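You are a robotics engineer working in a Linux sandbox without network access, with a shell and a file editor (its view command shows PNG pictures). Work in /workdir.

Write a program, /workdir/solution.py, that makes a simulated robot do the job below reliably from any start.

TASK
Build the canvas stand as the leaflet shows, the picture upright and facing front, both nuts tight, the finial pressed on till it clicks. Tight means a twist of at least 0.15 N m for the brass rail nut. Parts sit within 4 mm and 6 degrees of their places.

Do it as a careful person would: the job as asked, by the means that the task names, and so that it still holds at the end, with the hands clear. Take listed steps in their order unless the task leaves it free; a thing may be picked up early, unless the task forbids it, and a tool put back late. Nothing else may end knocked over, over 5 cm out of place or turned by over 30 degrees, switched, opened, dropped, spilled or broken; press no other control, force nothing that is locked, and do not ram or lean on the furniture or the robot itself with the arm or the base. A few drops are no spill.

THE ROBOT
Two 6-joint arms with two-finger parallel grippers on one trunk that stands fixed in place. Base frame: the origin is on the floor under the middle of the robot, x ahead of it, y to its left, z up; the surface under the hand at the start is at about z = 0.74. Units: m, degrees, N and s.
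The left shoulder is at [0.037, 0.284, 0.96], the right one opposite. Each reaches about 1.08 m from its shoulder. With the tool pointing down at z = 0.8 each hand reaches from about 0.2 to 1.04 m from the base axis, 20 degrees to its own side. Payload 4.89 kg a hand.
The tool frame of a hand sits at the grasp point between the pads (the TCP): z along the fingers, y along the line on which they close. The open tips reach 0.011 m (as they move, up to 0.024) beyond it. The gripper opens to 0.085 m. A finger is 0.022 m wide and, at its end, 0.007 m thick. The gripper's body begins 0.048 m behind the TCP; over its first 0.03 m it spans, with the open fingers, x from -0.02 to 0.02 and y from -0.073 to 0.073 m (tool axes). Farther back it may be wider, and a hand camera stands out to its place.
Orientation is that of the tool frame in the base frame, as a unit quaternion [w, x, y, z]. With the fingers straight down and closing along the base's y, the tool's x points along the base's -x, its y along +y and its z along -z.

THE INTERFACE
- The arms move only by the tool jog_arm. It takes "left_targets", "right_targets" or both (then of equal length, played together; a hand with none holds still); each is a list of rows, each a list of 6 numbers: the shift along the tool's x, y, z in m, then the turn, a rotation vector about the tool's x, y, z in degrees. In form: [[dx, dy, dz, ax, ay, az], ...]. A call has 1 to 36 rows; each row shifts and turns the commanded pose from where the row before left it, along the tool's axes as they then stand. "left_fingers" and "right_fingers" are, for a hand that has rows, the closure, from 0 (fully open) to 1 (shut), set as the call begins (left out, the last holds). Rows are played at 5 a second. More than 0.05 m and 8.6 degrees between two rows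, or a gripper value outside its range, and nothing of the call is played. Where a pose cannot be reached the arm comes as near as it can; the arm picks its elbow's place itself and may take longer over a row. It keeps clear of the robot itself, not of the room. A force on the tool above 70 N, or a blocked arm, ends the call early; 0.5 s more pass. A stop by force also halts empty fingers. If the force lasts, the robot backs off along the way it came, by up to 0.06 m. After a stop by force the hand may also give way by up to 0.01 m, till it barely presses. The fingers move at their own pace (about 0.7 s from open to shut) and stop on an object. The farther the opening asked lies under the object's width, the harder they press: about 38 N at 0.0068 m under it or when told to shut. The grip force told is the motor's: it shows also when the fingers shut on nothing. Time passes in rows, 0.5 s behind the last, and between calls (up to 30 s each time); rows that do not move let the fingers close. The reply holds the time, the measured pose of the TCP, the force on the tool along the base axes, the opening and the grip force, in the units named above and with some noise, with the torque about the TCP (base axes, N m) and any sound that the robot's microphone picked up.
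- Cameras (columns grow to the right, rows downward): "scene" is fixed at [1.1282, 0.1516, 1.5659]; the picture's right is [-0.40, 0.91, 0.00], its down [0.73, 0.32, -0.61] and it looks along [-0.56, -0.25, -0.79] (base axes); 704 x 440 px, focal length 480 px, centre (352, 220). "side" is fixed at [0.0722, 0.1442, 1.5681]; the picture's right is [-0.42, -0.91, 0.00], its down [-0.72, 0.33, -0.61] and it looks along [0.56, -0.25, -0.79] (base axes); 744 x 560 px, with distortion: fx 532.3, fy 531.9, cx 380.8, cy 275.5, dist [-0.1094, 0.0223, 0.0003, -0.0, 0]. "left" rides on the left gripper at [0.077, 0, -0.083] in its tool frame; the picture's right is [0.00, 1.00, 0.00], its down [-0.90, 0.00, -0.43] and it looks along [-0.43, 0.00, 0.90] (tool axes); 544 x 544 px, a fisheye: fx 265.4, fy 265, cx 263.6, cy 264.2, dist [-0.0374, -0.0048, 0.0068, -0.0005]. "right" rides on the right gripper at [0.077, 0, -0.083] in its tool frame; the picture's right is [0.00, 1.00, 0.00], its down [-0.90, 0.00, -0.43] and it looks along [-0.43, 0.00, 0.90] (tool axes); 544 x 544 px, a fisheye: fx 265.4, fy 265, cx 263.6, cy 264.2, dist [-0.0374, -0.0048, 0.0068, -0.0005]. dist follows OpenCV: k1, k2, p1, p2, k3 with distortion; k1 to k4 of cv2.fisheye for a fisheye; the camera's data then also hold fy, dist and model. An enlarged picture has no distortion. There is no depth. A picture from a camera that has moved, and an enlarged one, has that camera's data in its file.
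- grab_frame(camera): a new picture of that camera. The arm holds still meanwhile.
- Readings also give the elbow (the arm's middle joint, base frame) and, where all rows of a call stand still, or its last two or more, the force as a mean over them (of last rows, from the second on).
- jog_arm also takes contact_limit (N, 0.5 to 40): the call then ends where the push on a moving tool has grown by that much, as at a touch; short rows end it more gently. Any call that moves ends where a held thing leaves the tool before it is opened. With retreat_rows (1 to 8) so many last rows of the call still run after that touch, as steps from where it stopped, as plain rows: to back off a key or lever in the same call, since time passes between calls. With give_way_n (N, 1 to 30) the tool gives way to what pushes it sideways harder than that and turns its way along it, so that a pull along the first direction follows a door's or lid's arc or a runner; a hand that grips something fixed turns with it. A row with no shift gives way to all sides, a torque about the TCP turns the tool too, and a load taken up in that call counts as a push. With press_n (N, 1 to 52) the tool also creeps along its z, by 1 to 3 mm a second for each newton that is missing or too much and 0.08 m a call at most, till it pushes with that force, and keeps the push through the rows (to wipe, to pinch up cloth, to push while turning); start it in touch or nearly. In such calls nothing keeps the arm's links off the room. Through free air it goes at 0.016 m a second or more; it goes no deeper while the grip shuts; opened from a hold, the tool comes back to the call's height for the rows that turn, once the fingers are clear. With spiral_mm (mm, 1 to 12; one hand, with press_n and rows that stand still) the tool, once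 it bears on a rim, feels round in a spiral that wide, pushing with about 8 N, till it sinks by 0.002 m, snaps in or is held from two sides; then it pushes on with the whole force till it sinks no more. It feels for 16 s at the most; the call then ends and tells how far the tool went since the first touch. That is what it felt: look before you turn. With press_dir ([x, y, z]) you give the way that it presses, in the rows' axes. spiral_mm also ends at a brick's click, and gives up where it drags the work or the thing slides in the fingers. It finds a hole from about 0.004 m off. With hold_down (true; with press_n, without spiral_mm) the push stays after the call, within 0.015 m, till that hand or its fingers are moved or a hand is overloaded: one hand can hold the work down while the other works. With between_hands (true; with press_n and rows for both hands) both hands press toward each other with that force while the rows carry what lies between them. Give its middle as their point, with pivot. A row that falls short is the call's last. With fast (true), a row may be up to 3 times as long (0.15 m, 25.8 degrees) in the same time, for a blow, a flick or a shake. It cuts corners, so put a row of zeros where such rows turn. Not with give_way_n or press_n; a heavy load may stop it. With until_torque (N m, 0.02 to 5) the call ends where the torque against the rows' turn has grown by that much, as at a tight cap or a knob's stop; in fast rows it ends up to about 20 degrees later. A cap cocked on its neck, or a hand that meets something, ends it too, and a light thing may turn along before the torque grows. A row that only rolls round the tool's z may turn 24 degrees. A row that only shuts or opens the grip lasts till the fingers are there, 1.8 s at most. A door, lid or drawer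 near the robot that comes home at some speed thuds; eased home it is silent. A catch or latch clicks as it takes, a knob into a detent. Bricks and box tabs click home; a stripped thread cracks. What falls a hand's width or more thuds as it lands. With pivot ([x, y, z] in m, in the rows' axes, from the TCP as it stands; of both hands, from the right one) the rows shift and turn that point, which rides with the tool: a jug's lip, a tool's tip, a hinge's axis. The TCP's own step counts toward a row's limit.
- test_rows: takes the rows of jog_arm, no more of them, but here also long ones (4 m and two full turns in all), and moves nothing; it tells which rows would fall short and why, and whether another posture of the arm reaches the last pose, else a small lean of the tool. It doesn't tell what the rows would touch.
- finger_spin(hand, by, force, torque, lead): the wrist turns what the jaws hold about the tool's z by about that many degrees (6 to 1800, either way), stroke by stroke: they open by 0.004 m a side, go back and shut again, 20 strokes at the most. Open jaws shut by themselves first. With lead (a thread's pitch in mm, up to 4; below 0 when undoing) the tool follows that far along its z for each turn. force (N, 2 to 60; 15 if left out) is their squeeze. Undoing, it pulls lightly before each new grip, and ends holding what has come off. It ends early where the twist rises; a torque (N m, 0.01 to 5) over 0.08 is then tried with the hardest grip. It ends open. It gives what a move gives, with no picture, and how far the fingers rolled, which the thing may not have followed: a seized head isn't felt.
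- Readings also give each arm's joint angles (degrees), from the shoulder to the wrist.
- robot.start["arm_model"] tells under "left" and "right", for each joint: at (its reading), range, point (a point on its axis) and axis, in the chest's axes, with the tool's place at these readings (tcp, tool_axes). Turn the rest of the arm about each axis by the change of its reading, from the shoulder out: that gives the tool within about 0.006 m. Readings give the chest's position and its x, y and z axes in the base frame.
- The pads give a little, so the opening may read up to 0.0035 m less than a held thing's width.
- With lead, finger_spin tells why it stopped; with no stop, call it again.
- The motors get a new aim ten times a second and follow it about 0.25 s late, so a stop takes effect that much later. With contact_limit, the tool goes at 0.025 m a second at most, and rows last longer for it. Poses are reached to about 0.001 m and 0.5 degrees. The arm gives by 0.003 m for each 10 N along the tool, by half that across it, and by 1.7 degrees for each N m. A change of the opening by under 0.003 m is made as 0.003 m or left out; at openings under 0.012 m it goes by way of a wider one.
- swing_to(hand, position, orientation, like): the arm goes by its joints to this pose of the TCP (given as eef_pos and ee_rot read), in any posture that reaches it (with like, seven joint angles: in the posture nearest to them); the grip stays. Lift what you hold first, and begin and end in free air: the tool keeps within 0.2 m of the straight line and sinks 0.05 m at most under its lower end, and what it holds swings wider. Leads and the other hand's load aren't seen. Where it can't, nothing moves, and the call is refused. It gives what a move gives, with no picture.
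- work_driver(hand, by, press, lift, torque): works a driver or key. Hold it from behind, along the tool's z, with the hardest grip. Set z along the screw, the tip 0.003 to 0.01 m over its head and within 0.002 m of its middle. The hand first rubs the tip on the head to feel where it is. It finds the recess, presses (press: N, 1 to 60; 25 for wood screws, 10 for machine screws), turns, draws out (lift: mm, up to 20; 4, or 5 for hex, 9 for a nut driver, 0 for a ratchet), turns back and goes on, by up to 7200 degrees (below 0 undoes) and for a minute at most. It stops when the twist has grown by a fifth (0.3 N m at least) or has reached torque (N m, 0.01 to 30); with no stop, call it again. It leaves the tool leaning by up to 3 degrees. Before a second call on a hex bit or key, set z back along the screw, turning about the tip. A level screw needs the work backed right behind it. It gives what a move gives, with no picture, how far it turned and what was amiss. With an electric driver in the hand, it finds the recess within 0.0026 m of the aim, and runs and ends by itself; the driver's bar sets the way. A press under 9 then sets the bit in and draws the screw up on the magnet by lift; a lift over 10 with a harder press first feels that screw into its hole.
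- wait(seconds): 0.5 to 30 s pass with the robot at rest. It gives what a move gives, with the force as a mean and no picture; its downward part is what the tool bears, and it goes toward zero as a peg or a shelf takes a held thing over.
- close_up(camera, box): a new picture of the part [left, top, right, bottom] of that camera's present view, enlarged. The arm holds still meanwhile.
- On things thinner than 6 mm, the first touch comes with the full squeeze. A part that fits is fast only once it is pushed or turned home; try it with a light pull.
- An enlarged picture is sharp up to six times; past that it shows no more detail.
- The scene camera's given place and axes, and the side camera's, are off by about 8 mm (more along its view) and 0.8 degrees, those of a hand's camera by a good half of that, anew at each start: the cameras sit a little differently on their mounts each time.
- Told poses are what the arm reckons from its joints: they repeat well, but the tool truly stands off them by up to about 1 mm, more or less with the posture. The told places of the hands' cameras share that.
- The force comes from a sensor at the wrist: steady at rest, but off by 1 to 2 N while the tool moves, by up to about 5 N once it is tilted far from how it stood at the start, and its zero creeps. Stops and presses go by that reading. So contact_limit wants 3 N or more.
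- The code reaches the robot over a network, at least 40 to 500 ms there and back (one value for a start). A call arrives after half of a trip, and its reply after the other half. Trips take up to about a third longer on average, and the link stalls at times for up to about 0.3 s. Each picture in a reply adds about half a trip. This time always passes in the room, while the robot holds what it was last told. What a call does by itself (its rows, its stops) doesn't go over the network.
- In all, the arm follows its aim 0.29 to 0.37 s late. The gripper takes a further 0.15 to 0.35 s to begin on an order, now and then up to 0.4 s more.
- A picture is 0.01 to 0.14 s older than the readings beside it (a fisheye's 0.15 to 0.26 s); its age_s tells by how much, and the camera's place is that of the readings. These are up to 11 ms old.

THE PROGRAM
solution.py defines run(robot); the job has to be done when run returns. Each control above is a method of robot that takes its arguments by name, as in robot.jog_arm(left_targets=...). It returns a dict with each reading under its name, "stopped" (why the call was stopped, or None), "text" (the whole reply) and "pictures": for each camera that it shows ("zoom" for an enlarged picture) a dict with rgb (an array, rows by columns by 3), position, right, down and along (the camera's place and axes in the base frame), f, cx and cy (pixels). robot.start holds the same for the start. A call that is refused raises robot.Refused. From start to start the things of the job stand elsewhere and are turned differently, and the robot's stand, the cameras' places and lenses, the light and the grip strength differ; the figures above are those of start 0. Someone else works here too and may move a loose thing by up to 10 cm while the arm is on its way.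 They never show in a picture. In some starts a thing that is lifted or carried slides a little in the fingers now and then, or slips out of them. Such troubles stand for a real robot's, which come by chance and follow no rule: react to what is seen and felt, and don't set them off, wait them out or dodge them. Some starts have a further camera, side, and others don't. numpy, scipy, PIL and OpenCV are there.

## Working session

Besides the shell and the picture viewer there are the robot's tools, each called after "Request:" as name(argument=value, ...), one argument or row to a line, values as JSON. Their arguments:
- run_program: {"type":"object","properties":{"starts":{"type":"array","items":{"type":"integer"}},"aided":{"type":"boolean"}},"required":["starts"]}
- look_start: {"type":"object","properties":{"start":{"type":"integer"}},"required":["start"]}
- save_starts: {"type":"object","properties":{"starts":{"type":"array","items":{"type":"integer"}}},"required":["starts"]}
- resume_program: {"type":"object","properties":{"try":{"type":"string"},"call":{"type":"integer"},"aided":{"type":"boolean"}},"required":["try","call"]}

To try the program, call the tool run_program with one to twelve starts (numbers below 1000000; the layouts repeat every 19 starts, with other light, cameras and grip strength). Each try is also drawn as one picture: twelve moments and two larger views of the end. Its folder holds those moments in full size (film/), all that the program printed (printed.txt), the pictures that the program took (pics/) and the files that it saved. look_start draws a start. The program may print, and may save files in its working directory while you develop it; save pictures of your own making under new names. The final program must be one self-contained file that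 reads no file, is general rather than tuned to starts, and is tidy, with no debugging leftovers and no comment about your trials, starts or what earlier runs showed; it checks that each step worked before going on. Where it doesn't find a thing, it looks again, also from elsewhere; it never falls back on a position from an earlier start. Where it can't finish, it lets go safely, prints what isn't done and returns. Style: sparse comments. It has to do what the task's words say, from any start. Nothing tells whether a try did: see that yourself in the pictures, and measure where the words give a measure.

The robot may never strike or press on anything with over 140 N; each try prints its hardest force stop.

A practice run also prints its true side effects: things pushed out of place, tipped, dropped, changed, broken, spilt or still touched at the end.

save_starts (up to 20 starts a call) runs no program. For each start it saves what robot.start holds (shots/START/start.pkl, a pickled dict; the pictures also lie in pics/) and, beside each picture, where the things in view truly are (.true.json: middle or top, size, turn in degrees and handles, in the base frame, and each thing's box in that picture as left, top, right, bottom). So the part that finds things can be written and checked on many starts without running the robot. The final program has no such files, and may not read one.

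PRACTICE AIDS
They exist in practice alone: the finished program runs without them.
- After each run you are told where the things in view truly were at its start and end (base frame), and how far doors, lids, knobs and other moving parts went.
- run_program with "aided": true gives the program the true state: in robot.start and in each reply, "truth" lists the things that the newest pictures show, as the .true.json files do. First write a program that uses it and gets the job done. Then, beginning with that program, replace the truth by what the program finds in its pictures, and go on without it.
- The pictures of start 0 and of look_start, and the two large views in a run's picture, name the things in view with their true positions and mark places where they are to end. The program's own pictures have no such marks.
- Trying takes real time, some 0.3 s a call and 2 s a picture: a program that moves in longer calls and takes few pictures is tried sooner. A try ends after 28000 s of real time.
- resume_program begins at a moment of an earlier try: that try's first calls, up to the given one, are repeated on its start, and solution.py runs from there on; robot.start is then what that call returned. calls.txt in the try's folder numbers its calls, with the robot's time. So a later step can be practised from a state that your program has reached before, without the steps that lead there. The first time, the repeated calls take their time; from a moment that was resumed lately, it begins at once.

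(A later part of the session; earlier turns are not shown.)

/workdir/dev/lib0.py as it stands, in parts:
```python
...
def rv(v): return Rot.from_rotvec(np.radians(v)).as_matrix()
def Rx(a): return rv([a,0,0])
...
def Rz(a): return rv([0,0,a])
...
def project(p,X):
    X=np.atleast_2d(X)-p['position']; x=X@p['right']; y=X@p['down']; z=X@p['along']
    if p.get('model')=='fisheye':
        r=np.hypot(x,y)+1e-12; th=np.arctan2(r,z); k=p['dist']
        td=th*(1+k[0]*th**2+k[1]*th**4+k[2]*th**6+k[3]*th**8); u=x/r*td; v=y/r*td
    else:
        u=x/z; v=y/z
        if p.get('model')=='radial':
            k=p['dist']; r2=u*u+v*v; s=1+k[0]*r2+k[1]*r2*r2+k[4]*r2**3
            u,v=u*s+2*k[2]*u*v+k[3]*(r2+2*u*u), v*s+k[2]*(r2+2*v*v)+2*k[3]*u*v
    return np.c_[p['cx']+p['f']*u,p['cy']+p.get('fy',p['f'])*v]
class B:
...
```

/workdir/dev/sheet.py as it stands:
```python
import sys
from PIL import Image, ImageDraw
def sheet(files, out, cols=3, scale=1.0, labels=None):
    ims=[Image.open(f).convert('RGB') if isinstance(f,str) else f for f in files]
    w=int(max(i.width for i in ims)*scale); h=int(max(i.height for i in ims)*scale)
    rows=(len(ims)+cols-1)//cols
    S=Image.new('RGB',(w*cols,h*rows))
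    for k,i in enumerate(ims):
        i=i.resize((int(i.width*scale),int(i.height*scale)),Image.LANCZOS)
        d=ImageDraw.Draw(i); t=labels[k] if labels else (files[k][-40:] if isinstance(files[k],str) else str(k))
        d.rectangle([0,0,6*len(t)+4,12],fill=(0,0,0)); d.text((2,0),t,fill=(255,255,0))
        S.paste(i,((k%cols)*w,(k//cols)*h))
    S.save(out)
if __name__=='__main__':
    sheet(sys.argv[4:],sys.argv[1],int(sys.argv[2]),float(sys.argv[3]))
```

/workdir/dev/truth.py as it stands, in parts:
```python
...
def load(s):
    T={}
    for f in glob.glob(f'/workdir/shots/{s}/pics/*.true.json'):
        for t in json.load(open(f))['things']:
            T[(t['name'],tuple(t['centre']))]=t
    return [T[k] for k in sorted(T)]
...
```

Request:
run_program(
  starts=[3],
  aided=true,
)

```text
start 3: the program ran to its end; ended at 66 s after 44 calls; force stops 0; side effects: none; picture: runs/007_start3/film.png
truly, at the start (base frame, m): easel foot middle [0.589, 0.021, 0.767], turned -176.0 degrees; easel upright middle [0.751, 0.046, 0.747], turned 178.0 degrees; ledge peg middle [0.71, 0.15, 0.758], turned 154.0 degrees; easel upright middle [0.795, 0.064, 0.747], turned 179.0 degrees; ledge peg middle [0.667, 0.203, 0.758], turned 127.0 degrees; canvas ledge middle [0.408, 0.055, 0.751], turned -92.0 degrees; easel top rail middle [0.933, 0.116, 0.747], turned -88.0 degrees; easel mast middle [0.852, 0.066, 0.746], turned -177.0 degrees; little sunset canvas middle [0.304, -0.009, 0.838], turned 76.0 degrees; canvas clamp middle [0.312, 0.106, 0.752], turned -102.0 degrees; blue dipper pot middle [0.29, 0.186, 0.765], turned -122.0 degrees; brass rail nut middle [0.618, 0.198, 0.747], turned 148.0 degrees; brass rail nut middle [0.559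, 0.188, 0.747], turned 71.0 degrees; mast finial middle [0.495, 0.185, 0.752], turned -155.0 degrees; leaflet middle [0.6, -0.191, 0.873], turned -180.0 degrees; leaflet middle [0.559, -0.389, 0.873], turned 0.0 degrees
truly, at the end (base frame, m): easel foot middle [0.589, 0.021, 0.767], turned -176.0 degrees; easel upright middle [0.751, 0.046, 0.747], turned 178.0 degrees; ledge peg middle [0.71, 0.15, 0.758], turned 154.0 degrees; easel upright middle [0.795, 0.064, 0.747], turned 179.0 degrees; ledge peg middle [0.667, 0.203, 0.758], turned 127.0 degrees; canvas ledge middle [0.408, 0.055, 0.751], turned -92.0 degrees; easel top rail middle [0.933, 0.116, 0.747], turned -88.0 degrees; easel mast middle [0.852, 0.066, 0.746], turned -177.0 degrees; little sunset canvas middle [0.304, -0.009, 0.838], turned 76.0 degrees; canvas clamp middle [0.312, 0.106, 0.752], turned -102.0 degrees; blue dipper pot middle [0.29, 0.186, 0.765], turned -122.0 degrees; brass rail nut middle [0.618, 0.198, 0.747], turned 148.0 degrees; brass rail nut middle [0.559, 0.188, 0.747], turned 71.0 degrees; mast finial middle [0.495, 0.185, 0.752], turned -155.0 degrees; leaflet middle [0.6, -0.191, 0.873], turned -180.0 degrees; red tape gun middle [1.04, 0.036, 0.769], turned -90.0 degrees
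truly, parts that move: brown carton right bottom flap turns from 90 (shut) to 0 (open) degrees: -0 at the start, -0 to -0 on the way, -0 at the end
.8, 11.1] [0.1, 0.0, -0.6] 18.9 []
go left [ 0.8043 -0.054   0.8627] err [ 0.6 -1.2 -0.3] [ 0.12 -0.04  0.11] None [23.8, 64.8, 0.0, 30.3, 94.7, 89.8, 23.9] [0.0, 0.2, -0.2] 21.5 []
go left [0.9079 0.116  0.8808] err [ 0.5 -0.1  0.9] [-0.11 -0.16  0.12] None [11.1, 71.0, 0.0, 15.3, 85.8, 89.9, 11.3] [-0.1, -0.2, 0.0] 24.9 []
go left [0.6718 0.198  0.8089] err [-0.3  1.1 -0. ] [0.14 0.27 0.09] None [6.9, 45.6, 0.0, 72.9, 92.9, 87.1, 6.4] [0.0, 0.2, -1.0] 28.6 []
go left [0.4418 0.055  0.9829] err [-0.8  0.8  0.5] [-0.1  -0.32 -0.45] None [24.2, 17.4, 0.0, 91.0, 85.1, 80.0, 21.7] [0.7, 0.1, -1.0] 31.8 []
go left [0.3458 0.106  0.8439] err [-1.1 -0.4  0.2] [-0.22  0.04  0.05] None [23.3, 14.4, 0.0, 119.0, 109.7, 79.9, 21.2] [0.2, 0.0, -0.8] 34.1 []
go left [0.5288 0.185  0.8439] err [-0.2  0.3 -0.2] [0.14 0.38 0.09] None [9.7, 27.9, 0.0, 98.2, 100.5, 85.8, 8.9] [0.6, 0.1, -1.0] 36.7 []
go left [0.5  0.25 1.  ] err [-0.1 -0.3 -0.6] [-0.04 -0.48  0.1 ] None [2.3, -2.8, 0.0, 114.5, 112.3, 85.5, -87.6] [0.5, -0.2, -0.3] 40.4 []
go left [0.3295 0.2051 0.8438] err [-1.4 -0.3  1.3] [ 0.05  0.36 -0.03] None [-12.1, -7.9, 0.0, 151.1, 127.4, 56.7, -116.8] [1.0, 0.9, -2.4] 42.5 []
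go left [0.408  0.2843 0.8762] err [-0.1  0.8 -0.6] [-0.22  0.15 -0.05] None [-23.1, -6.5, 0.0, 142.3, 120.4, 58.5, -117.4] [0.4, 0.5, -1.9] 44.4 []
go left [0.525  0.2761 0.8253] err [1.  0.2 0.1] [ 0.33 -0.08  0.03] None [-19.0, 18.8, 0.0, 128.3, 130.9, 50.5, -114.9] [0.8, 1.3, -2.9] 46.6 []
go left [0.643  0.2634 0.8068] err [-1.   0.1  0.9] [-0.22  0.06  0.15] None [-14.7, 33.1, 0.0, 109.7, 128.9, 47.1, -110.0] [0.4, 0.9, -2.6] 48.7 []
go left [0.589  0.1463 0.9163] err [ 0.2 -0.1 -0.6] [ 0.24 -0.08  0.02] None [4.3, 17.2, 0.0, 109.4, 128.6, 65.7, -85.3] [0.2, 0.4, -2.0] 51.0 []
go left [0.4239 0.1339 1.0387] err [-0.2  0.7  0. ] [-0.15 -0.36 -0.04] None [9.6, -2.8, 0.0, 108.1, 92.7, 69.0, -122.8] [0.5, 0.4, -1.7] 53.5 []
go left [0.795  0.2199 0.8274] err [-1.5 -0.5 -2.2] [ 0.17  0.43 -0.28] None [-4.1, 45.3, 0.0, 78.4, 120.8, 60.7, -95.0] [0.1, 0.6, -2.1] 57.1 []
go left [0.55 0.1  1.05] err [ 0.1 -0.2 -0.2] [-0.17 -0.35  0.39] None [20.9, 14.5, 0.0, 86.1, 96.0, 92.2, -23.6] [0.1, 0.1, 0.0] 60.2 []
go left [ 0.4066 -0.009   0.9436] err [-0.4  0.3 -0.1] [0.23 0.1  0.02] None [39.8, 10.7, 0.0, 111.3, 129.1, 96.2, 39.5] [0.2, 0.3, 0.6] 62.2 []
go left [ 0.7644 -0.0213  0.8774] err [ 0.5 -1.  -0.3] [ 0.02  0.21 -0.05] None [22.2, 46.5, 0.0, 68.5, 129.2, 88.0, -7.5] [0.3, -0.2, -0.4] 65.7 []
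```

```bash
cd /workdir; rm /tmp/a.png /tmp/b.png; d=$(ls -d runs/* | tail -1); echo $d; python3 dev/sheet.py /tmp/a.png 4 0.9 $d/*_top*.png $d/{up_a,up_b,rail}.png;  python3 dev/sheet.py /tmp/b.png 3 1 $d/*_s.png $d/*_s2.png
```

```text
runs/007_start3
```

View /tmp/a.png

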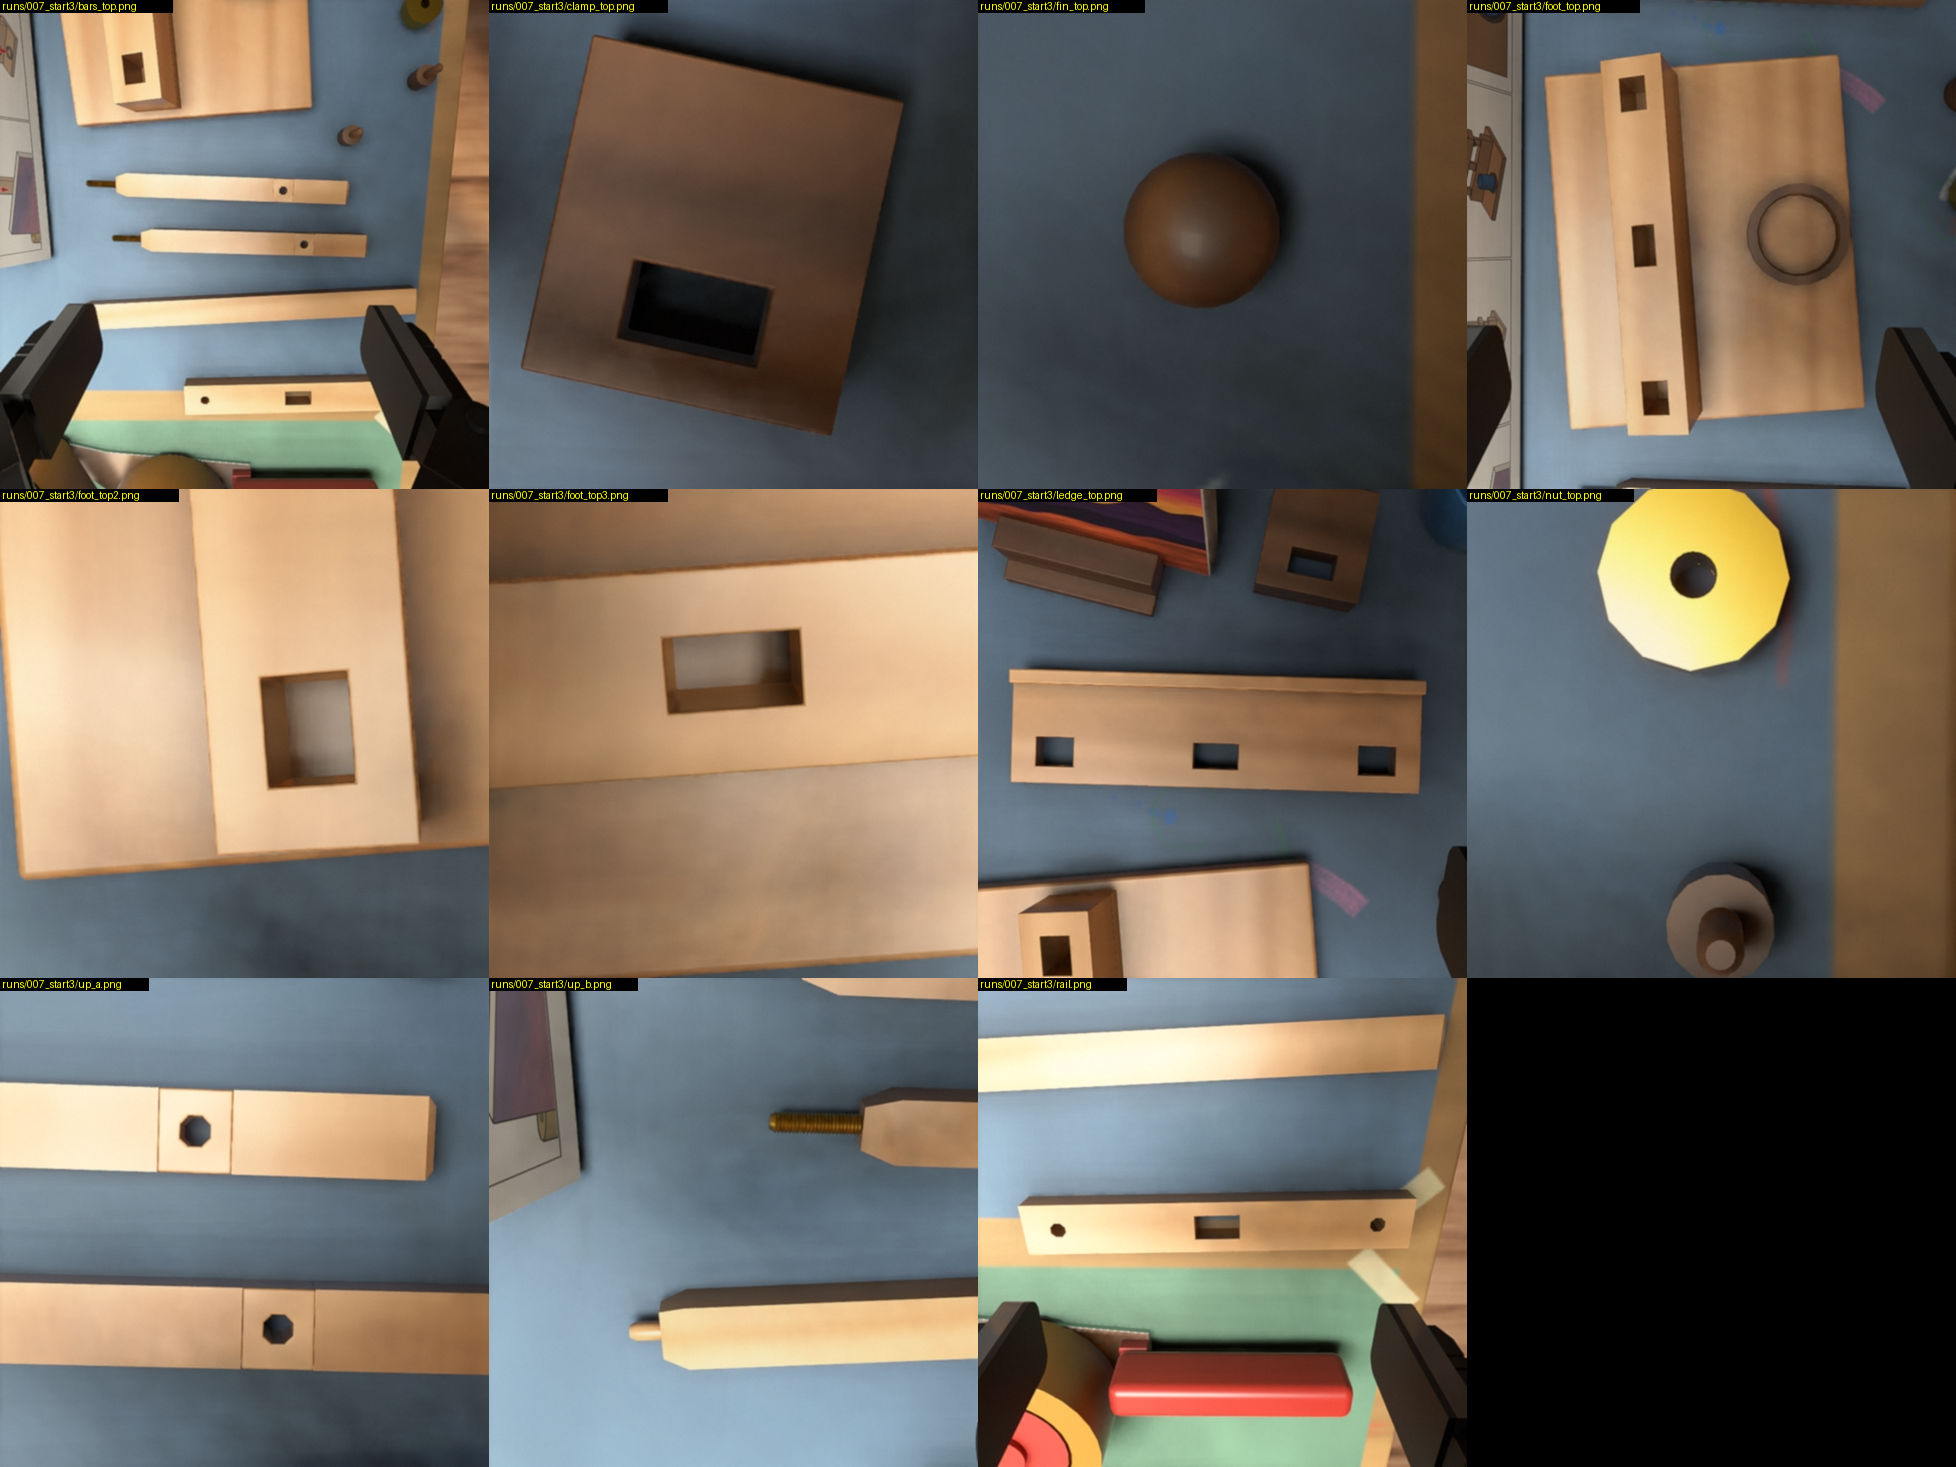

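View /tmp/b.png

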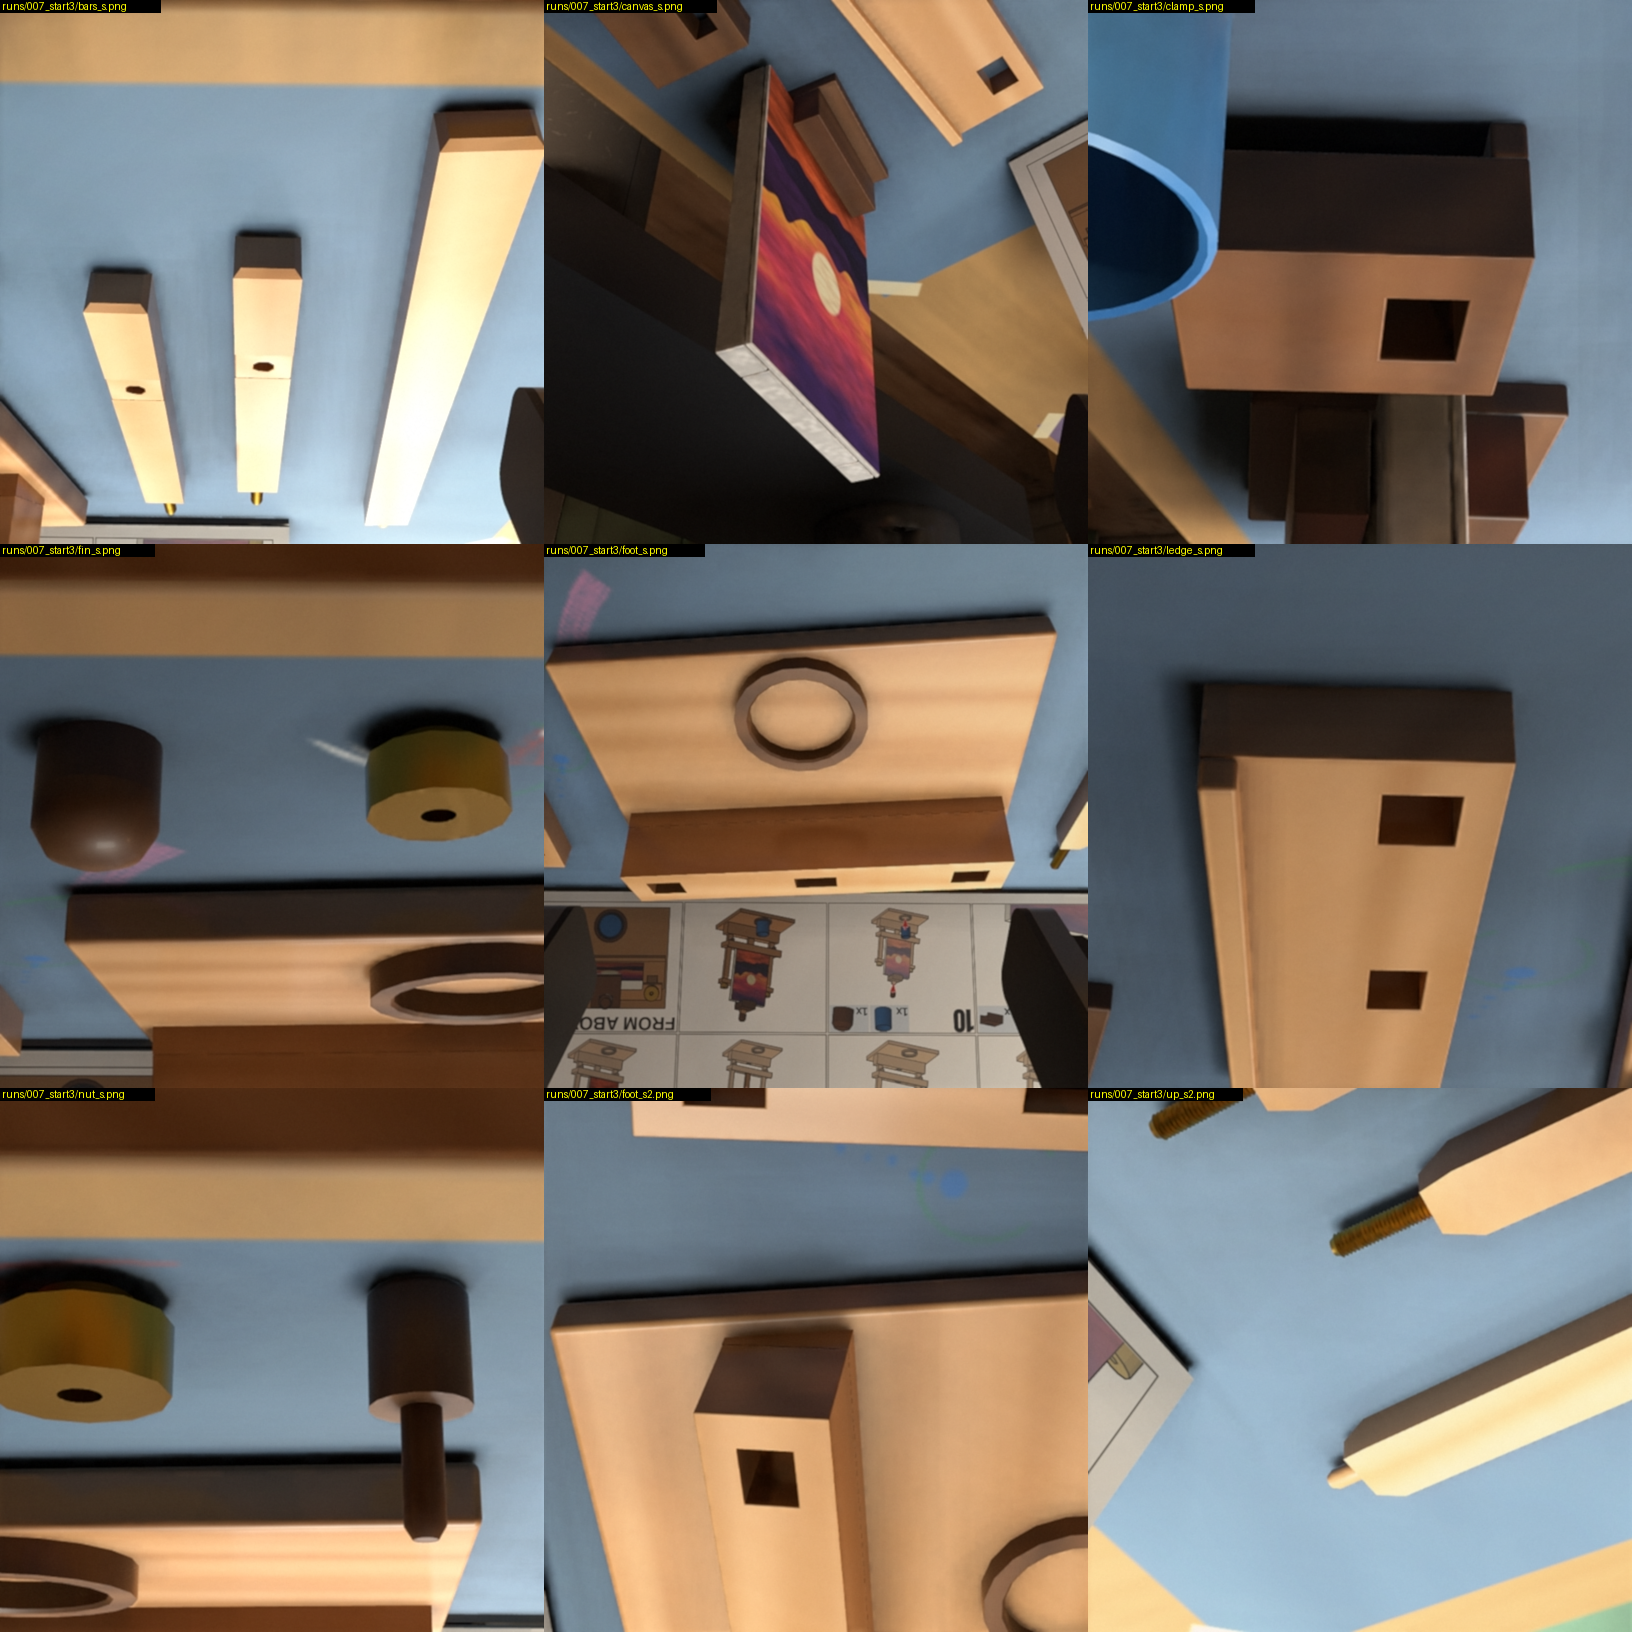

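```bash
cd /workdir; cat > dev/meas.py <<'E'
import sys,pickle,numpy as np,cv2
sys.path.insert(0,'/workdir/dev')
from lib0 import *
from scipy.optimize import least_squares
from scipy.ndimage import map_coordinates, gaussian_filter
def TT(R=np.eye(3),p=(0,0,0)):
    M=np.eye(4); M[:3,:3]=R; M[:3,3]=p; return M
class Sh:
    def __init__(s): s.E=[]; s.B=[]
    def line(s,a,b,n1,n2,n=8,sm=0,M=np.eye(4)):
        a,b=np.array(a,float),np.array(b,float); R=M[:3,:3]
        for t in (np.arange(n)+.7)/(n+.4):
            s.E.append(np.r_[R@(a+(b-a)*t)+M[:3,3],R@(b-a)/np.linalg.norm(b-a),R@n1,R@n2,sm])
    def loop(s,pts,z,up=1,hole=False,n=8,M=np.eye(4)):
        for a,b in zip(pts,pts[1:]+pts[:1]):
            o=np.array([b[1]-a[1],a[0]-b[0],0.]); o/=np.linalg.norm(o); u=np.array([0,0,up*1.])
            s.line([*a,z],[*b,z],u,u if hole else o,n,0,M)
    def rect(s,cx,cy,w,d): return [(cx-w/2,cy-d/2),(cx+w/2,cy-d/2),(cx+w/2,cy+d/2),(cx-w/2,cy+d/2)]
    def box(s,cx,cy,w,d,z0,z1,n=14,M=np.eye(4),bottom=False,sides=True):
        r=s.rect(cx,cy,w,d); s.loop(r,z1,1,False,n,M)
        if bottom: s.loop(r,z0,-1,False,n,M)
        if sides:
            for x,y in r: s.line([x,y,z0],[x,y,z1],np.array([np.sign(x-cx),0,0]),np.array([0,np.sign(y-cy),0]),4,0,M)
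        s.B.append((M@TT(p=(cx,cy,(z0+z1)/2)),np.array([w,d,z1-z0])/2))
    def circ(s,cx,cy,r,z,up=1,hole=False,k=24,M=np.eye(4)):
        r=r/np.cos(np.pi/k)
        s.loop([(cx+r*np.cos(a),cy+r*np.sin(a)) for a in np.arange(k)*2*np.pi/k],z,up,hole,1,M)
    def cyl(s,r,z0,z1,M=np.eye(4),n=6):
        k=48
        for a in np.arange(k)*2*np.pi/k:
            d=lambda t:np.array([np.cos(t),np.sin(t),0])
            s.line(r*d(a)+[0,0,z0],r*d(a)+[0,0,z1],d(a-np.pi/k),d(a+np.pi/k),n,1,M)
def models(D):
    S={}
    s=S['foot']=Sh(); s.box(0,0,D['fw'],D['fd'],0,D['fh'],sides=False)
    M=TT(Rx(-D['tilt']),(0,D['by'],D['bz']))
    s.box(0,D['boff'],D['bl'],D['bw'],-36,0,M=M)
    for x in (-1,1): s.loop(s.rect(x*D['sp'],0,D['mw'],D['md']),0,1,True,5,M)
    s.loop(s.rect(0,0,D['m2w'],D['m2d']),0,1,True,5,M)
    s.circ(0,D['ry'],D['ro'],D['rz']); s.circ(0,D['ry'],D['ri'],D['rz'],1,True)
    # lying bars: local y along the bar, z up
    s=S['upright']=Sh(); w=D['uw']/2
    s.loop([(-w,D['uc']),(w,D['uc']),(w,D['ut']),(D['utw']/2,D['ul']),(-D['utw']/2,D['ul']),(-w,D['ut'])],14,1,False,10)
    s.B.append((TT(p=(0,D['ul']/2,7)),np.array([w,D['ul']/2-6,7])))
    s.circ(0,D['uh'],D['uhr'],14,1,True,16)
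    M=TT(Rx(-90),(0,0,7)); s.cyl(D['sr'],D['ul']+3,207,M); s.circ(0,0,2,D['utop'],1,False,12,M)
    s=S['mast']=Sh(); w=D['aw']/2
    s.loop([(-w,D['ac']),(w,D['ac']),(w,D['at']),(D['atw']/2,D['al']),(-D['atw']/2,D['al']),(-w,D['at'])],12,1,False,10)
    s.B.append((TT(p=(0,D['al']/2,6)),np.array([w,D['al']/2-6,6])))
    M=TT(Rx(-90),(0,0,6)); s.cyl(D['pr'],D['al']+2,D['al']+5,M,3)
    s=S['rail']=Sh(); s.box(0,0,D['rl'],D['rw'],0,14,sides=False); s.loop(s.rect(0,0,D['rhw'],D['rhd']),14,1,True,5)
    for x in (-1,1): s.circ(x*D['sp2'],0,D['rhr'],14,1,True,16)
    s=S['ledge']=Sh(); s.box(0,0,D['ll'],D['lw'],0,D['lh']); s.box(0,-D['lw']/2+D['lipw']/2,D['ll'],D['lipw'],D['lh'],D['liph'],sides=False)
    s.E=[e for e in s.E if not (abs(e[1]+D['lw']/2)<1e-6 and abs(e[2]-D['lh'])<1e-6)]
    for x in (-1,1): s.loop(s.rect(x*D['sp3'],D['lhy'],D['lhw'],D['lhd']),D['lh'],1,True,5)
    s.loop(s.rect(0,D['lhy2'],D['lh2w'],D['lh2d']),D['lh'],1,True,5)
    s=S['clamp']=Sh(); s.box(0,0,D['cw'],D['cd'],D['cz0'],D['ch'],bottom=True); s.loop(s.rect(0,D['chy'],D['chw'],D['chd']),D['ch'],1,True,5)
    s=S['peg']=Sh(); s.cyl(D['phr'],1,D['ph']-1); s.circ(0,0,D['phr'],D['ph']); s.cyl(D['ppr'],D['ph']+3,32); s.circ(0,0,D['ptr'],D['pl'],1,False,12)
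    s.B.append((TT(p=(0,0,26)),np.array([2.5,2.5,10])))
    s=S['nut']=Sh(); s.circ(0,0,D['nr'],D['nh']); s.circ(0,0,D['nhr'],D['nh'],1,True,16); s.circ(0,0,D['nr'],D['nz'],-1)
    s.B.append((TT(p=(0,0,10)),np.array([9,9,4.5])))
    s=S['finial']=Sh(); s.cyl(D['fr'],1,12); s.circ(0,0,D['fr'],12)
    for s in S.values(): s.E=np.array(s.E)
    return S
D0=dict(fw=216,fd=180,fh=12,tilt=10,by=40,bz=51,boff=0,bl=204,bw=34,sp=83,mw=19,md=15,m2w=23,m2d=13,ry=-55,ro=29.5,ri=23.5,rz=20,
 uw=18,uc=1.5,ut=178,ul=186,utw=12,uh=52,uhr=3.3,sr=2.6,utop=210,aw=22,ac=1.5,at=282,al=290,atw=16,pr=3,
 rl=200,rw=28,rhw=23,rhd=13,sp2=83,rhr=3.7,ll=208,lw=57,lh=17,lipw=6,liph=23,sp3=83,lhy=13,lhw=19,lhd=15,lhy2=13,lh2w=23,lh2d=13,
 cw=52,cd=56,cz0=6,ch=25,chy=13,chw=23,chd=13,phr=7.5,ph=18,ppr=3,ptr=2,pl=37,nr=13.3,nh=15,nhr=3.2,nz=4,fr=12)
def cam(v,he):
    C=np.c_[v['right'],v['down'],v['along']]; p,R=v['tcp']
    return np.array(v['position'])*1000+R@he[:3], R@rv(he[3:6])@R.T@C
def proj(v,he,X):
    c,C=cam(v,he); Y=(X-c)@C
    return np.c_[v['cx']-.5+v['f']*Y[:,0]/Y[:,2],v['cy']-.5+v['f']*Y[:,1]/Y[:,2]]
def blocked(c,X,boxes):
    out=np.zeros(len(X),bool)
    for M,h in boxes:
        o=(c-M[:3,3])@M[:3,:3]; d=(X-c)@M[:3,:3]; h=h-0.6
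        t1=(-h-o)/d; t2=(h-o)/d
        a=np.minimum(t1,t2).max(1); b=np.maximum(t1,t2).min(1); out|=(a<b)&(a<1)&(b>0)
    return out
def search(img,u,n,rng):
    s=np.arange(-rng-1,rng+1.01,.5); t=np.c_[-n[:,1],n[:,0]]; prof=0
    for k in (-2,0,2):
        Q=(u[:,None]+s[None,:,None]*n[:,None]+k*t[:,None]).astype(np.float32)
        prof=prof+cv2.remap(img,Q[...,0],Q[...,1],cv2.INTER_CUBIC,borderMode=cv2.BORDER_REPLICATE)/3
    g=np.linalg.norm(prof[:,2:]-prof[:,:-2],axis=2); s=s[1:-1]
    w=g*np.exp(-.5*(s/(rng*.7))**2); w[:,[0,-1]]=0; w[:,1:-1]*=(g[:,1:-1]>=g[:,2:])&(g[:,1:-1]>=g[:,:-2]); i=np.clip(w.argmax(1),1,len(s)-2); r=np.arange(len(u))
    a,b,c=g[r,i-1],g[r,i],g[r,i+1]
    return s[i]+.25*np.clip((a-c)/(a-2*b+c-1e-9),-1,1), b*(w.max(1)>0)
if __name__=='__main__':
    import truth
    V=pickle.load(open('/workdir/runs/007_start3/saved.pkl','rb'))
    things=[]
    for t in truth.load(3):
        n=t['name'].split()[-1]
        if n in('leaflet','canvas','pot','block'): continue
        x,y=np.array(t['centre'][:2])*1000; yaw=t['yaw']
        if n in('upright','mast'):
            o=Rz(yaw)@[0,-t['size'][2]*500,0]; x+=o[0]; y+=o[1]
        things.append([n,x,y,yaw])
    keys=list(D0); nv=len(V); nt=len(things)
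    x0=np.r_[np.zeros(6),[D0[k] for k in keys],np.array([t[1:] for t in things]).ravel(),np.zeros(nv*3),740]
    sig=np.r_[4,4,4,.5,.5,.5,np.ones(len(keys))*5,np.tile([.7,.7,1],nt),np.ones(nv*3)*.3,.5]
    for k in('fw','fd','rl','ll','utop','cw','cd','pl','nh','liph','ch'): sig[6+keys.index(k)]=.3
    cache={}
    def unpack(x):
        d=tuple(x[6:6+len(keys)])
        if d not in cache:
            if len(cache)>200: cache.clear()
            cache[d]=models(dict(zip(keys,d)))
        P=x[6+len(keys):6+len(keys)+3*nt].reshape(-1,3)
        return x[:6],cache[d],[TT(Rz(p[2]),(p[0],p[1],x[-1])) for p in P],x[6+len(keys)+3*nt:-1].reshape(-1,3)
    imgs={k:gaussian_filter(v['rgb'].astype(np.float32),(1,1,0)) for k,v in V.items()}
    x=x0.copy()
    try: x=np.load('/tmp/x.npy'); RN=[1.5,1,.8]
    except: RN=[7,5,4,3,2,1.5,1,.8]
    for it,rmm in enumerate(RN):
        he,S,Ms,dv=unpack(x); obs=[]
        boxes=[(M@b,h) for t,M in zip(things,Ms) for b,h in S[t[0]].B]
        for iv,(k,v) in enumerate(V.items()):
            c,C=cam(v,he); vis=v['rgb'].copy()
            for i,(t,M) in enumerate(zip(things,Ms)):
                E=S[t[0]].E; R=M[:3,:3]; X=E[:,:3]@R.T+M[:3,3]+dv[iv]; e=c-X; e/=np.linalg.norm(e,axis=1)[:,None]
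                f1=(E[:,6:9]@R.T*e).sum(1)>0; f2=(E[:,9:12]@R.T*e).sum(1)>0
                u=proj(v,he,X); ok=np.where(E[:,12]>0,f1^f2,f1|f2)&(u>8).all(1)&(u<535).all(1)&~blocked(c,X-dv[iv],boxes)&(e@C[:,2]<0)
                idx=np.nonzero(ok)[0]
                if len(idx)<3: continue
                u=u[idx]; tt=proj(v,he,X[idx]+E[idx,3:6]@R.T*.1)-u; tt/=np.linalg.norm(tt,axis=1)[:,None]; n=np.c_[-tt[:,1],tt[:,0]]
                sc=v['f']/np.linalg.norm(c-X[idx],axis=1).mean()
                d,g=search(imgs[k],u,n,max(2.5,rmm*sc)); m=g>2
                obs.append((iv,v,i,idx[m],(u+d[:,None]*n)[m],n[m],np.minimum(g[m]/8,1)/sc**.5/2))
                for a,dd in zip(u[m],d[m]): cv2.circle(vis,tuple(int(z*8) for z in a),10,(0,255,0) if abs(dd)<1 else (255,0,0),-1,16,3)
            Image.fromarray(vis).save(f'/tmp/m_{k}.png')
        def res(x):
            he,S,Ms,dv=unpack(x); out=[]
            for iv,v,i,idx,q,n,w in obs:
                M=Ms[i]; out.append(((proj(v,he,S[things[i][0]].E[idx,:3]@M[:3,:3].T+M[:3,3]+dv[iv])-q)*n).sum(1)*w)
            return np.concatenate(out)/.15
        r=res(x); J=np.array([(res(x+np.eye(len(x))[j]*1e-3)-r)/1e-3 for j in range(len(x))]).T
        sg=sig.copy()
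        if rmm>4.5: sg[6:6+len(keys)]=.05; sg[6+len(keys)+3*nt:]=.02
        dx=np.zeros(len(x))
        for k in range(25):
            rr=r+J@dx; w=1/(1+(rr/(rmm*max(1,4-k*.3)))**2)
            H=J.T@(J*w[:,None])+np.diag(1/sg**2); dx=-np.linalg.solve(H,J.T@(w*r)+(x-x0)/sg**2)
        x+=dx; print(rmm,np.median(abs(rr)),x[:6].round(2),x[-1])
    np.save('/tmp/x.npy',x); sd=np.sqrt(np.diag(np.linalg.inv(H)))
    print(' '.join('%s=%.2f(%.2f)'%(k,x[6+i],sd[6+i]) for i,k in enumerate(keys)))
    print((x-x0)[6+len(keys):6+len(keys)+3*nt].reshape(-1,3).round(1).tolist()); print(unpack(x)[3].round(1).tolist())
E
rm -f /tmp/x.npy; time python3 dev/meas.py;  python3 dev/sheet.py /tmp/a.png 5 0.75 /tmp/m_*.png
```

```text
7 2.4979818562076463 [-2.13  3.1   0.13 -0.03 -0.08 -0.05] 740.127729654406
5 1.4234294255113467 [-2.59  3.23 -0.07 -0.   -0.06 -0.21] 740.2195293274874
4 0.6845895878392821 [-1.75  3.48 -0.18  0.08 -0.27 -0.28] 740.2233334061635
3 0.5901187717785299 [-1.76  3.49 -0.07  0.08 -0.25 -0.24] 740.1893337484971
2 0.5194015279378641 [-1.99  3.53  0.1   0.1  -0.22 -0.25] 740.3626277094712
1.5 0.46701454661172515 [-2.13  3.52  0.1   0.1  -0.2  -0.26] 740.3426539754518
1 0.42068332607822545 [-2.22  3.53  0.23  0.1  -0.19 -0.26] 740.2560880851504
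0.8 0.39071273010916163 [-2.32  3.53  0.32  0.1  -0.17 -0.27] 740.1888384394149
fw=215.61(0.09) fd=179.44(0.09) fh=15.20(0.07) tilt=9.73(0.11) by=32.10(0.04) bz=51.66(0.08) boff=-0.16(0.03) bl=204.10(0.09) bw=33.51(0.05) sp=82.11(0.04) mw=18.36(0.05) md=14.40(0.05) m2w=22.58(0.07) m2d=12.51(0.09) ry=-56.16(0.06) ro=30.26(0.04) ri=24.54(0.04) rz=23.95(0.08) uw=18.25(0.04) uc=2.28(0.28) ut=176.42(0.29) ul=185.08(0.26) utw=10.80(0.16) uh=52.49(0.28) uhr=3.22(0.03) sr=2.82(0.03) utop=209.77(0.26) aw=22.34(0.06) ac=1.43(0.70) at=280.52(0.72) al=286.85(0.70) atw=14.52(0.25) pr=3.53(0.07) rl=200.02(0.14) rw=28.01(0.07) rhw=22.99(0.11) rhd=13.10(0.12) sp2=82.09(0.07) rhr=3.62(0.04) ll=207.82(0.12) lw=56.71(0.05) lh=16.17(0.12) lipw=6.53(0.05) liph=23.06(0.13) sp3=82.00(0.06) lhy=12.47(0.04) lhw=19.19(0.07) lhd=15.22(0.06) lhy2=12.47(0.05) lh2w=23.13(0.12) lh2d=13.31(0.08) cw=52.03(0.06) cd=55.86(0.06) cz0=7.16(0.18) ch=25.09(0.16) chy=13.07(0.03) chw=23.27(0.08) chd=13.15(0.05) phr=7.44(0.02) ph=17.68(0.09) ppr=3.02(0.03) ptr=1.80(0.03) pl=36.73(0.09) nr=13.25(0.03) nh=14.75(0.09) nhr=3.25(0.02) nz=3.62(0.10) fr=12.24(0.03)
[[-0.1, -0.1, 0.0], [-0.2, 1.1, -0.0], [0.0, 0.1, 0.2], [-0.2, 0.7, 0.3], [0.3, 0.4, 0.4], [0.3, 0.1, 0.2], [0.1, 0.4, -0.4], [-0.5, 0.7, 0.2], [0.4, 0.6, -0.3], [0.3, 0.3, -0.1], [0.2, 0.5, -0.0], [-0.8, 0.2, 0.1]]
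[[0.1, 0.0, 0.0], [-0.6, 0.2, -0.1], [0.1, 0.2, 0.0], [-0.3, 0.6, -0.2], [-0.6, -0.2, -0.1], [-0.2, -0.7, -0.4], [-0.2, 0.3, 0.1], [0.1, 0.2, 0.0], [0.4, -0.2, -0.1], [0.2, -0.4, -0.1], [0.4, 0.2, 0.1], [0.3, 0.1, -0.3], [-0.1, 0.4, -0.0], [0.1, -0.4, 0.2], [0.4, 0.1, 0.5], [0.1, -0.1, 0.3], [-0.8, 0.3, 0.2], [0.1, 0.4, -0.2], [0.3, -0.0, -0.0], [-0.0, -0.3, 0.1]]
real	0m59.223s
user	1m0.034s
sys	0m0.375s
```

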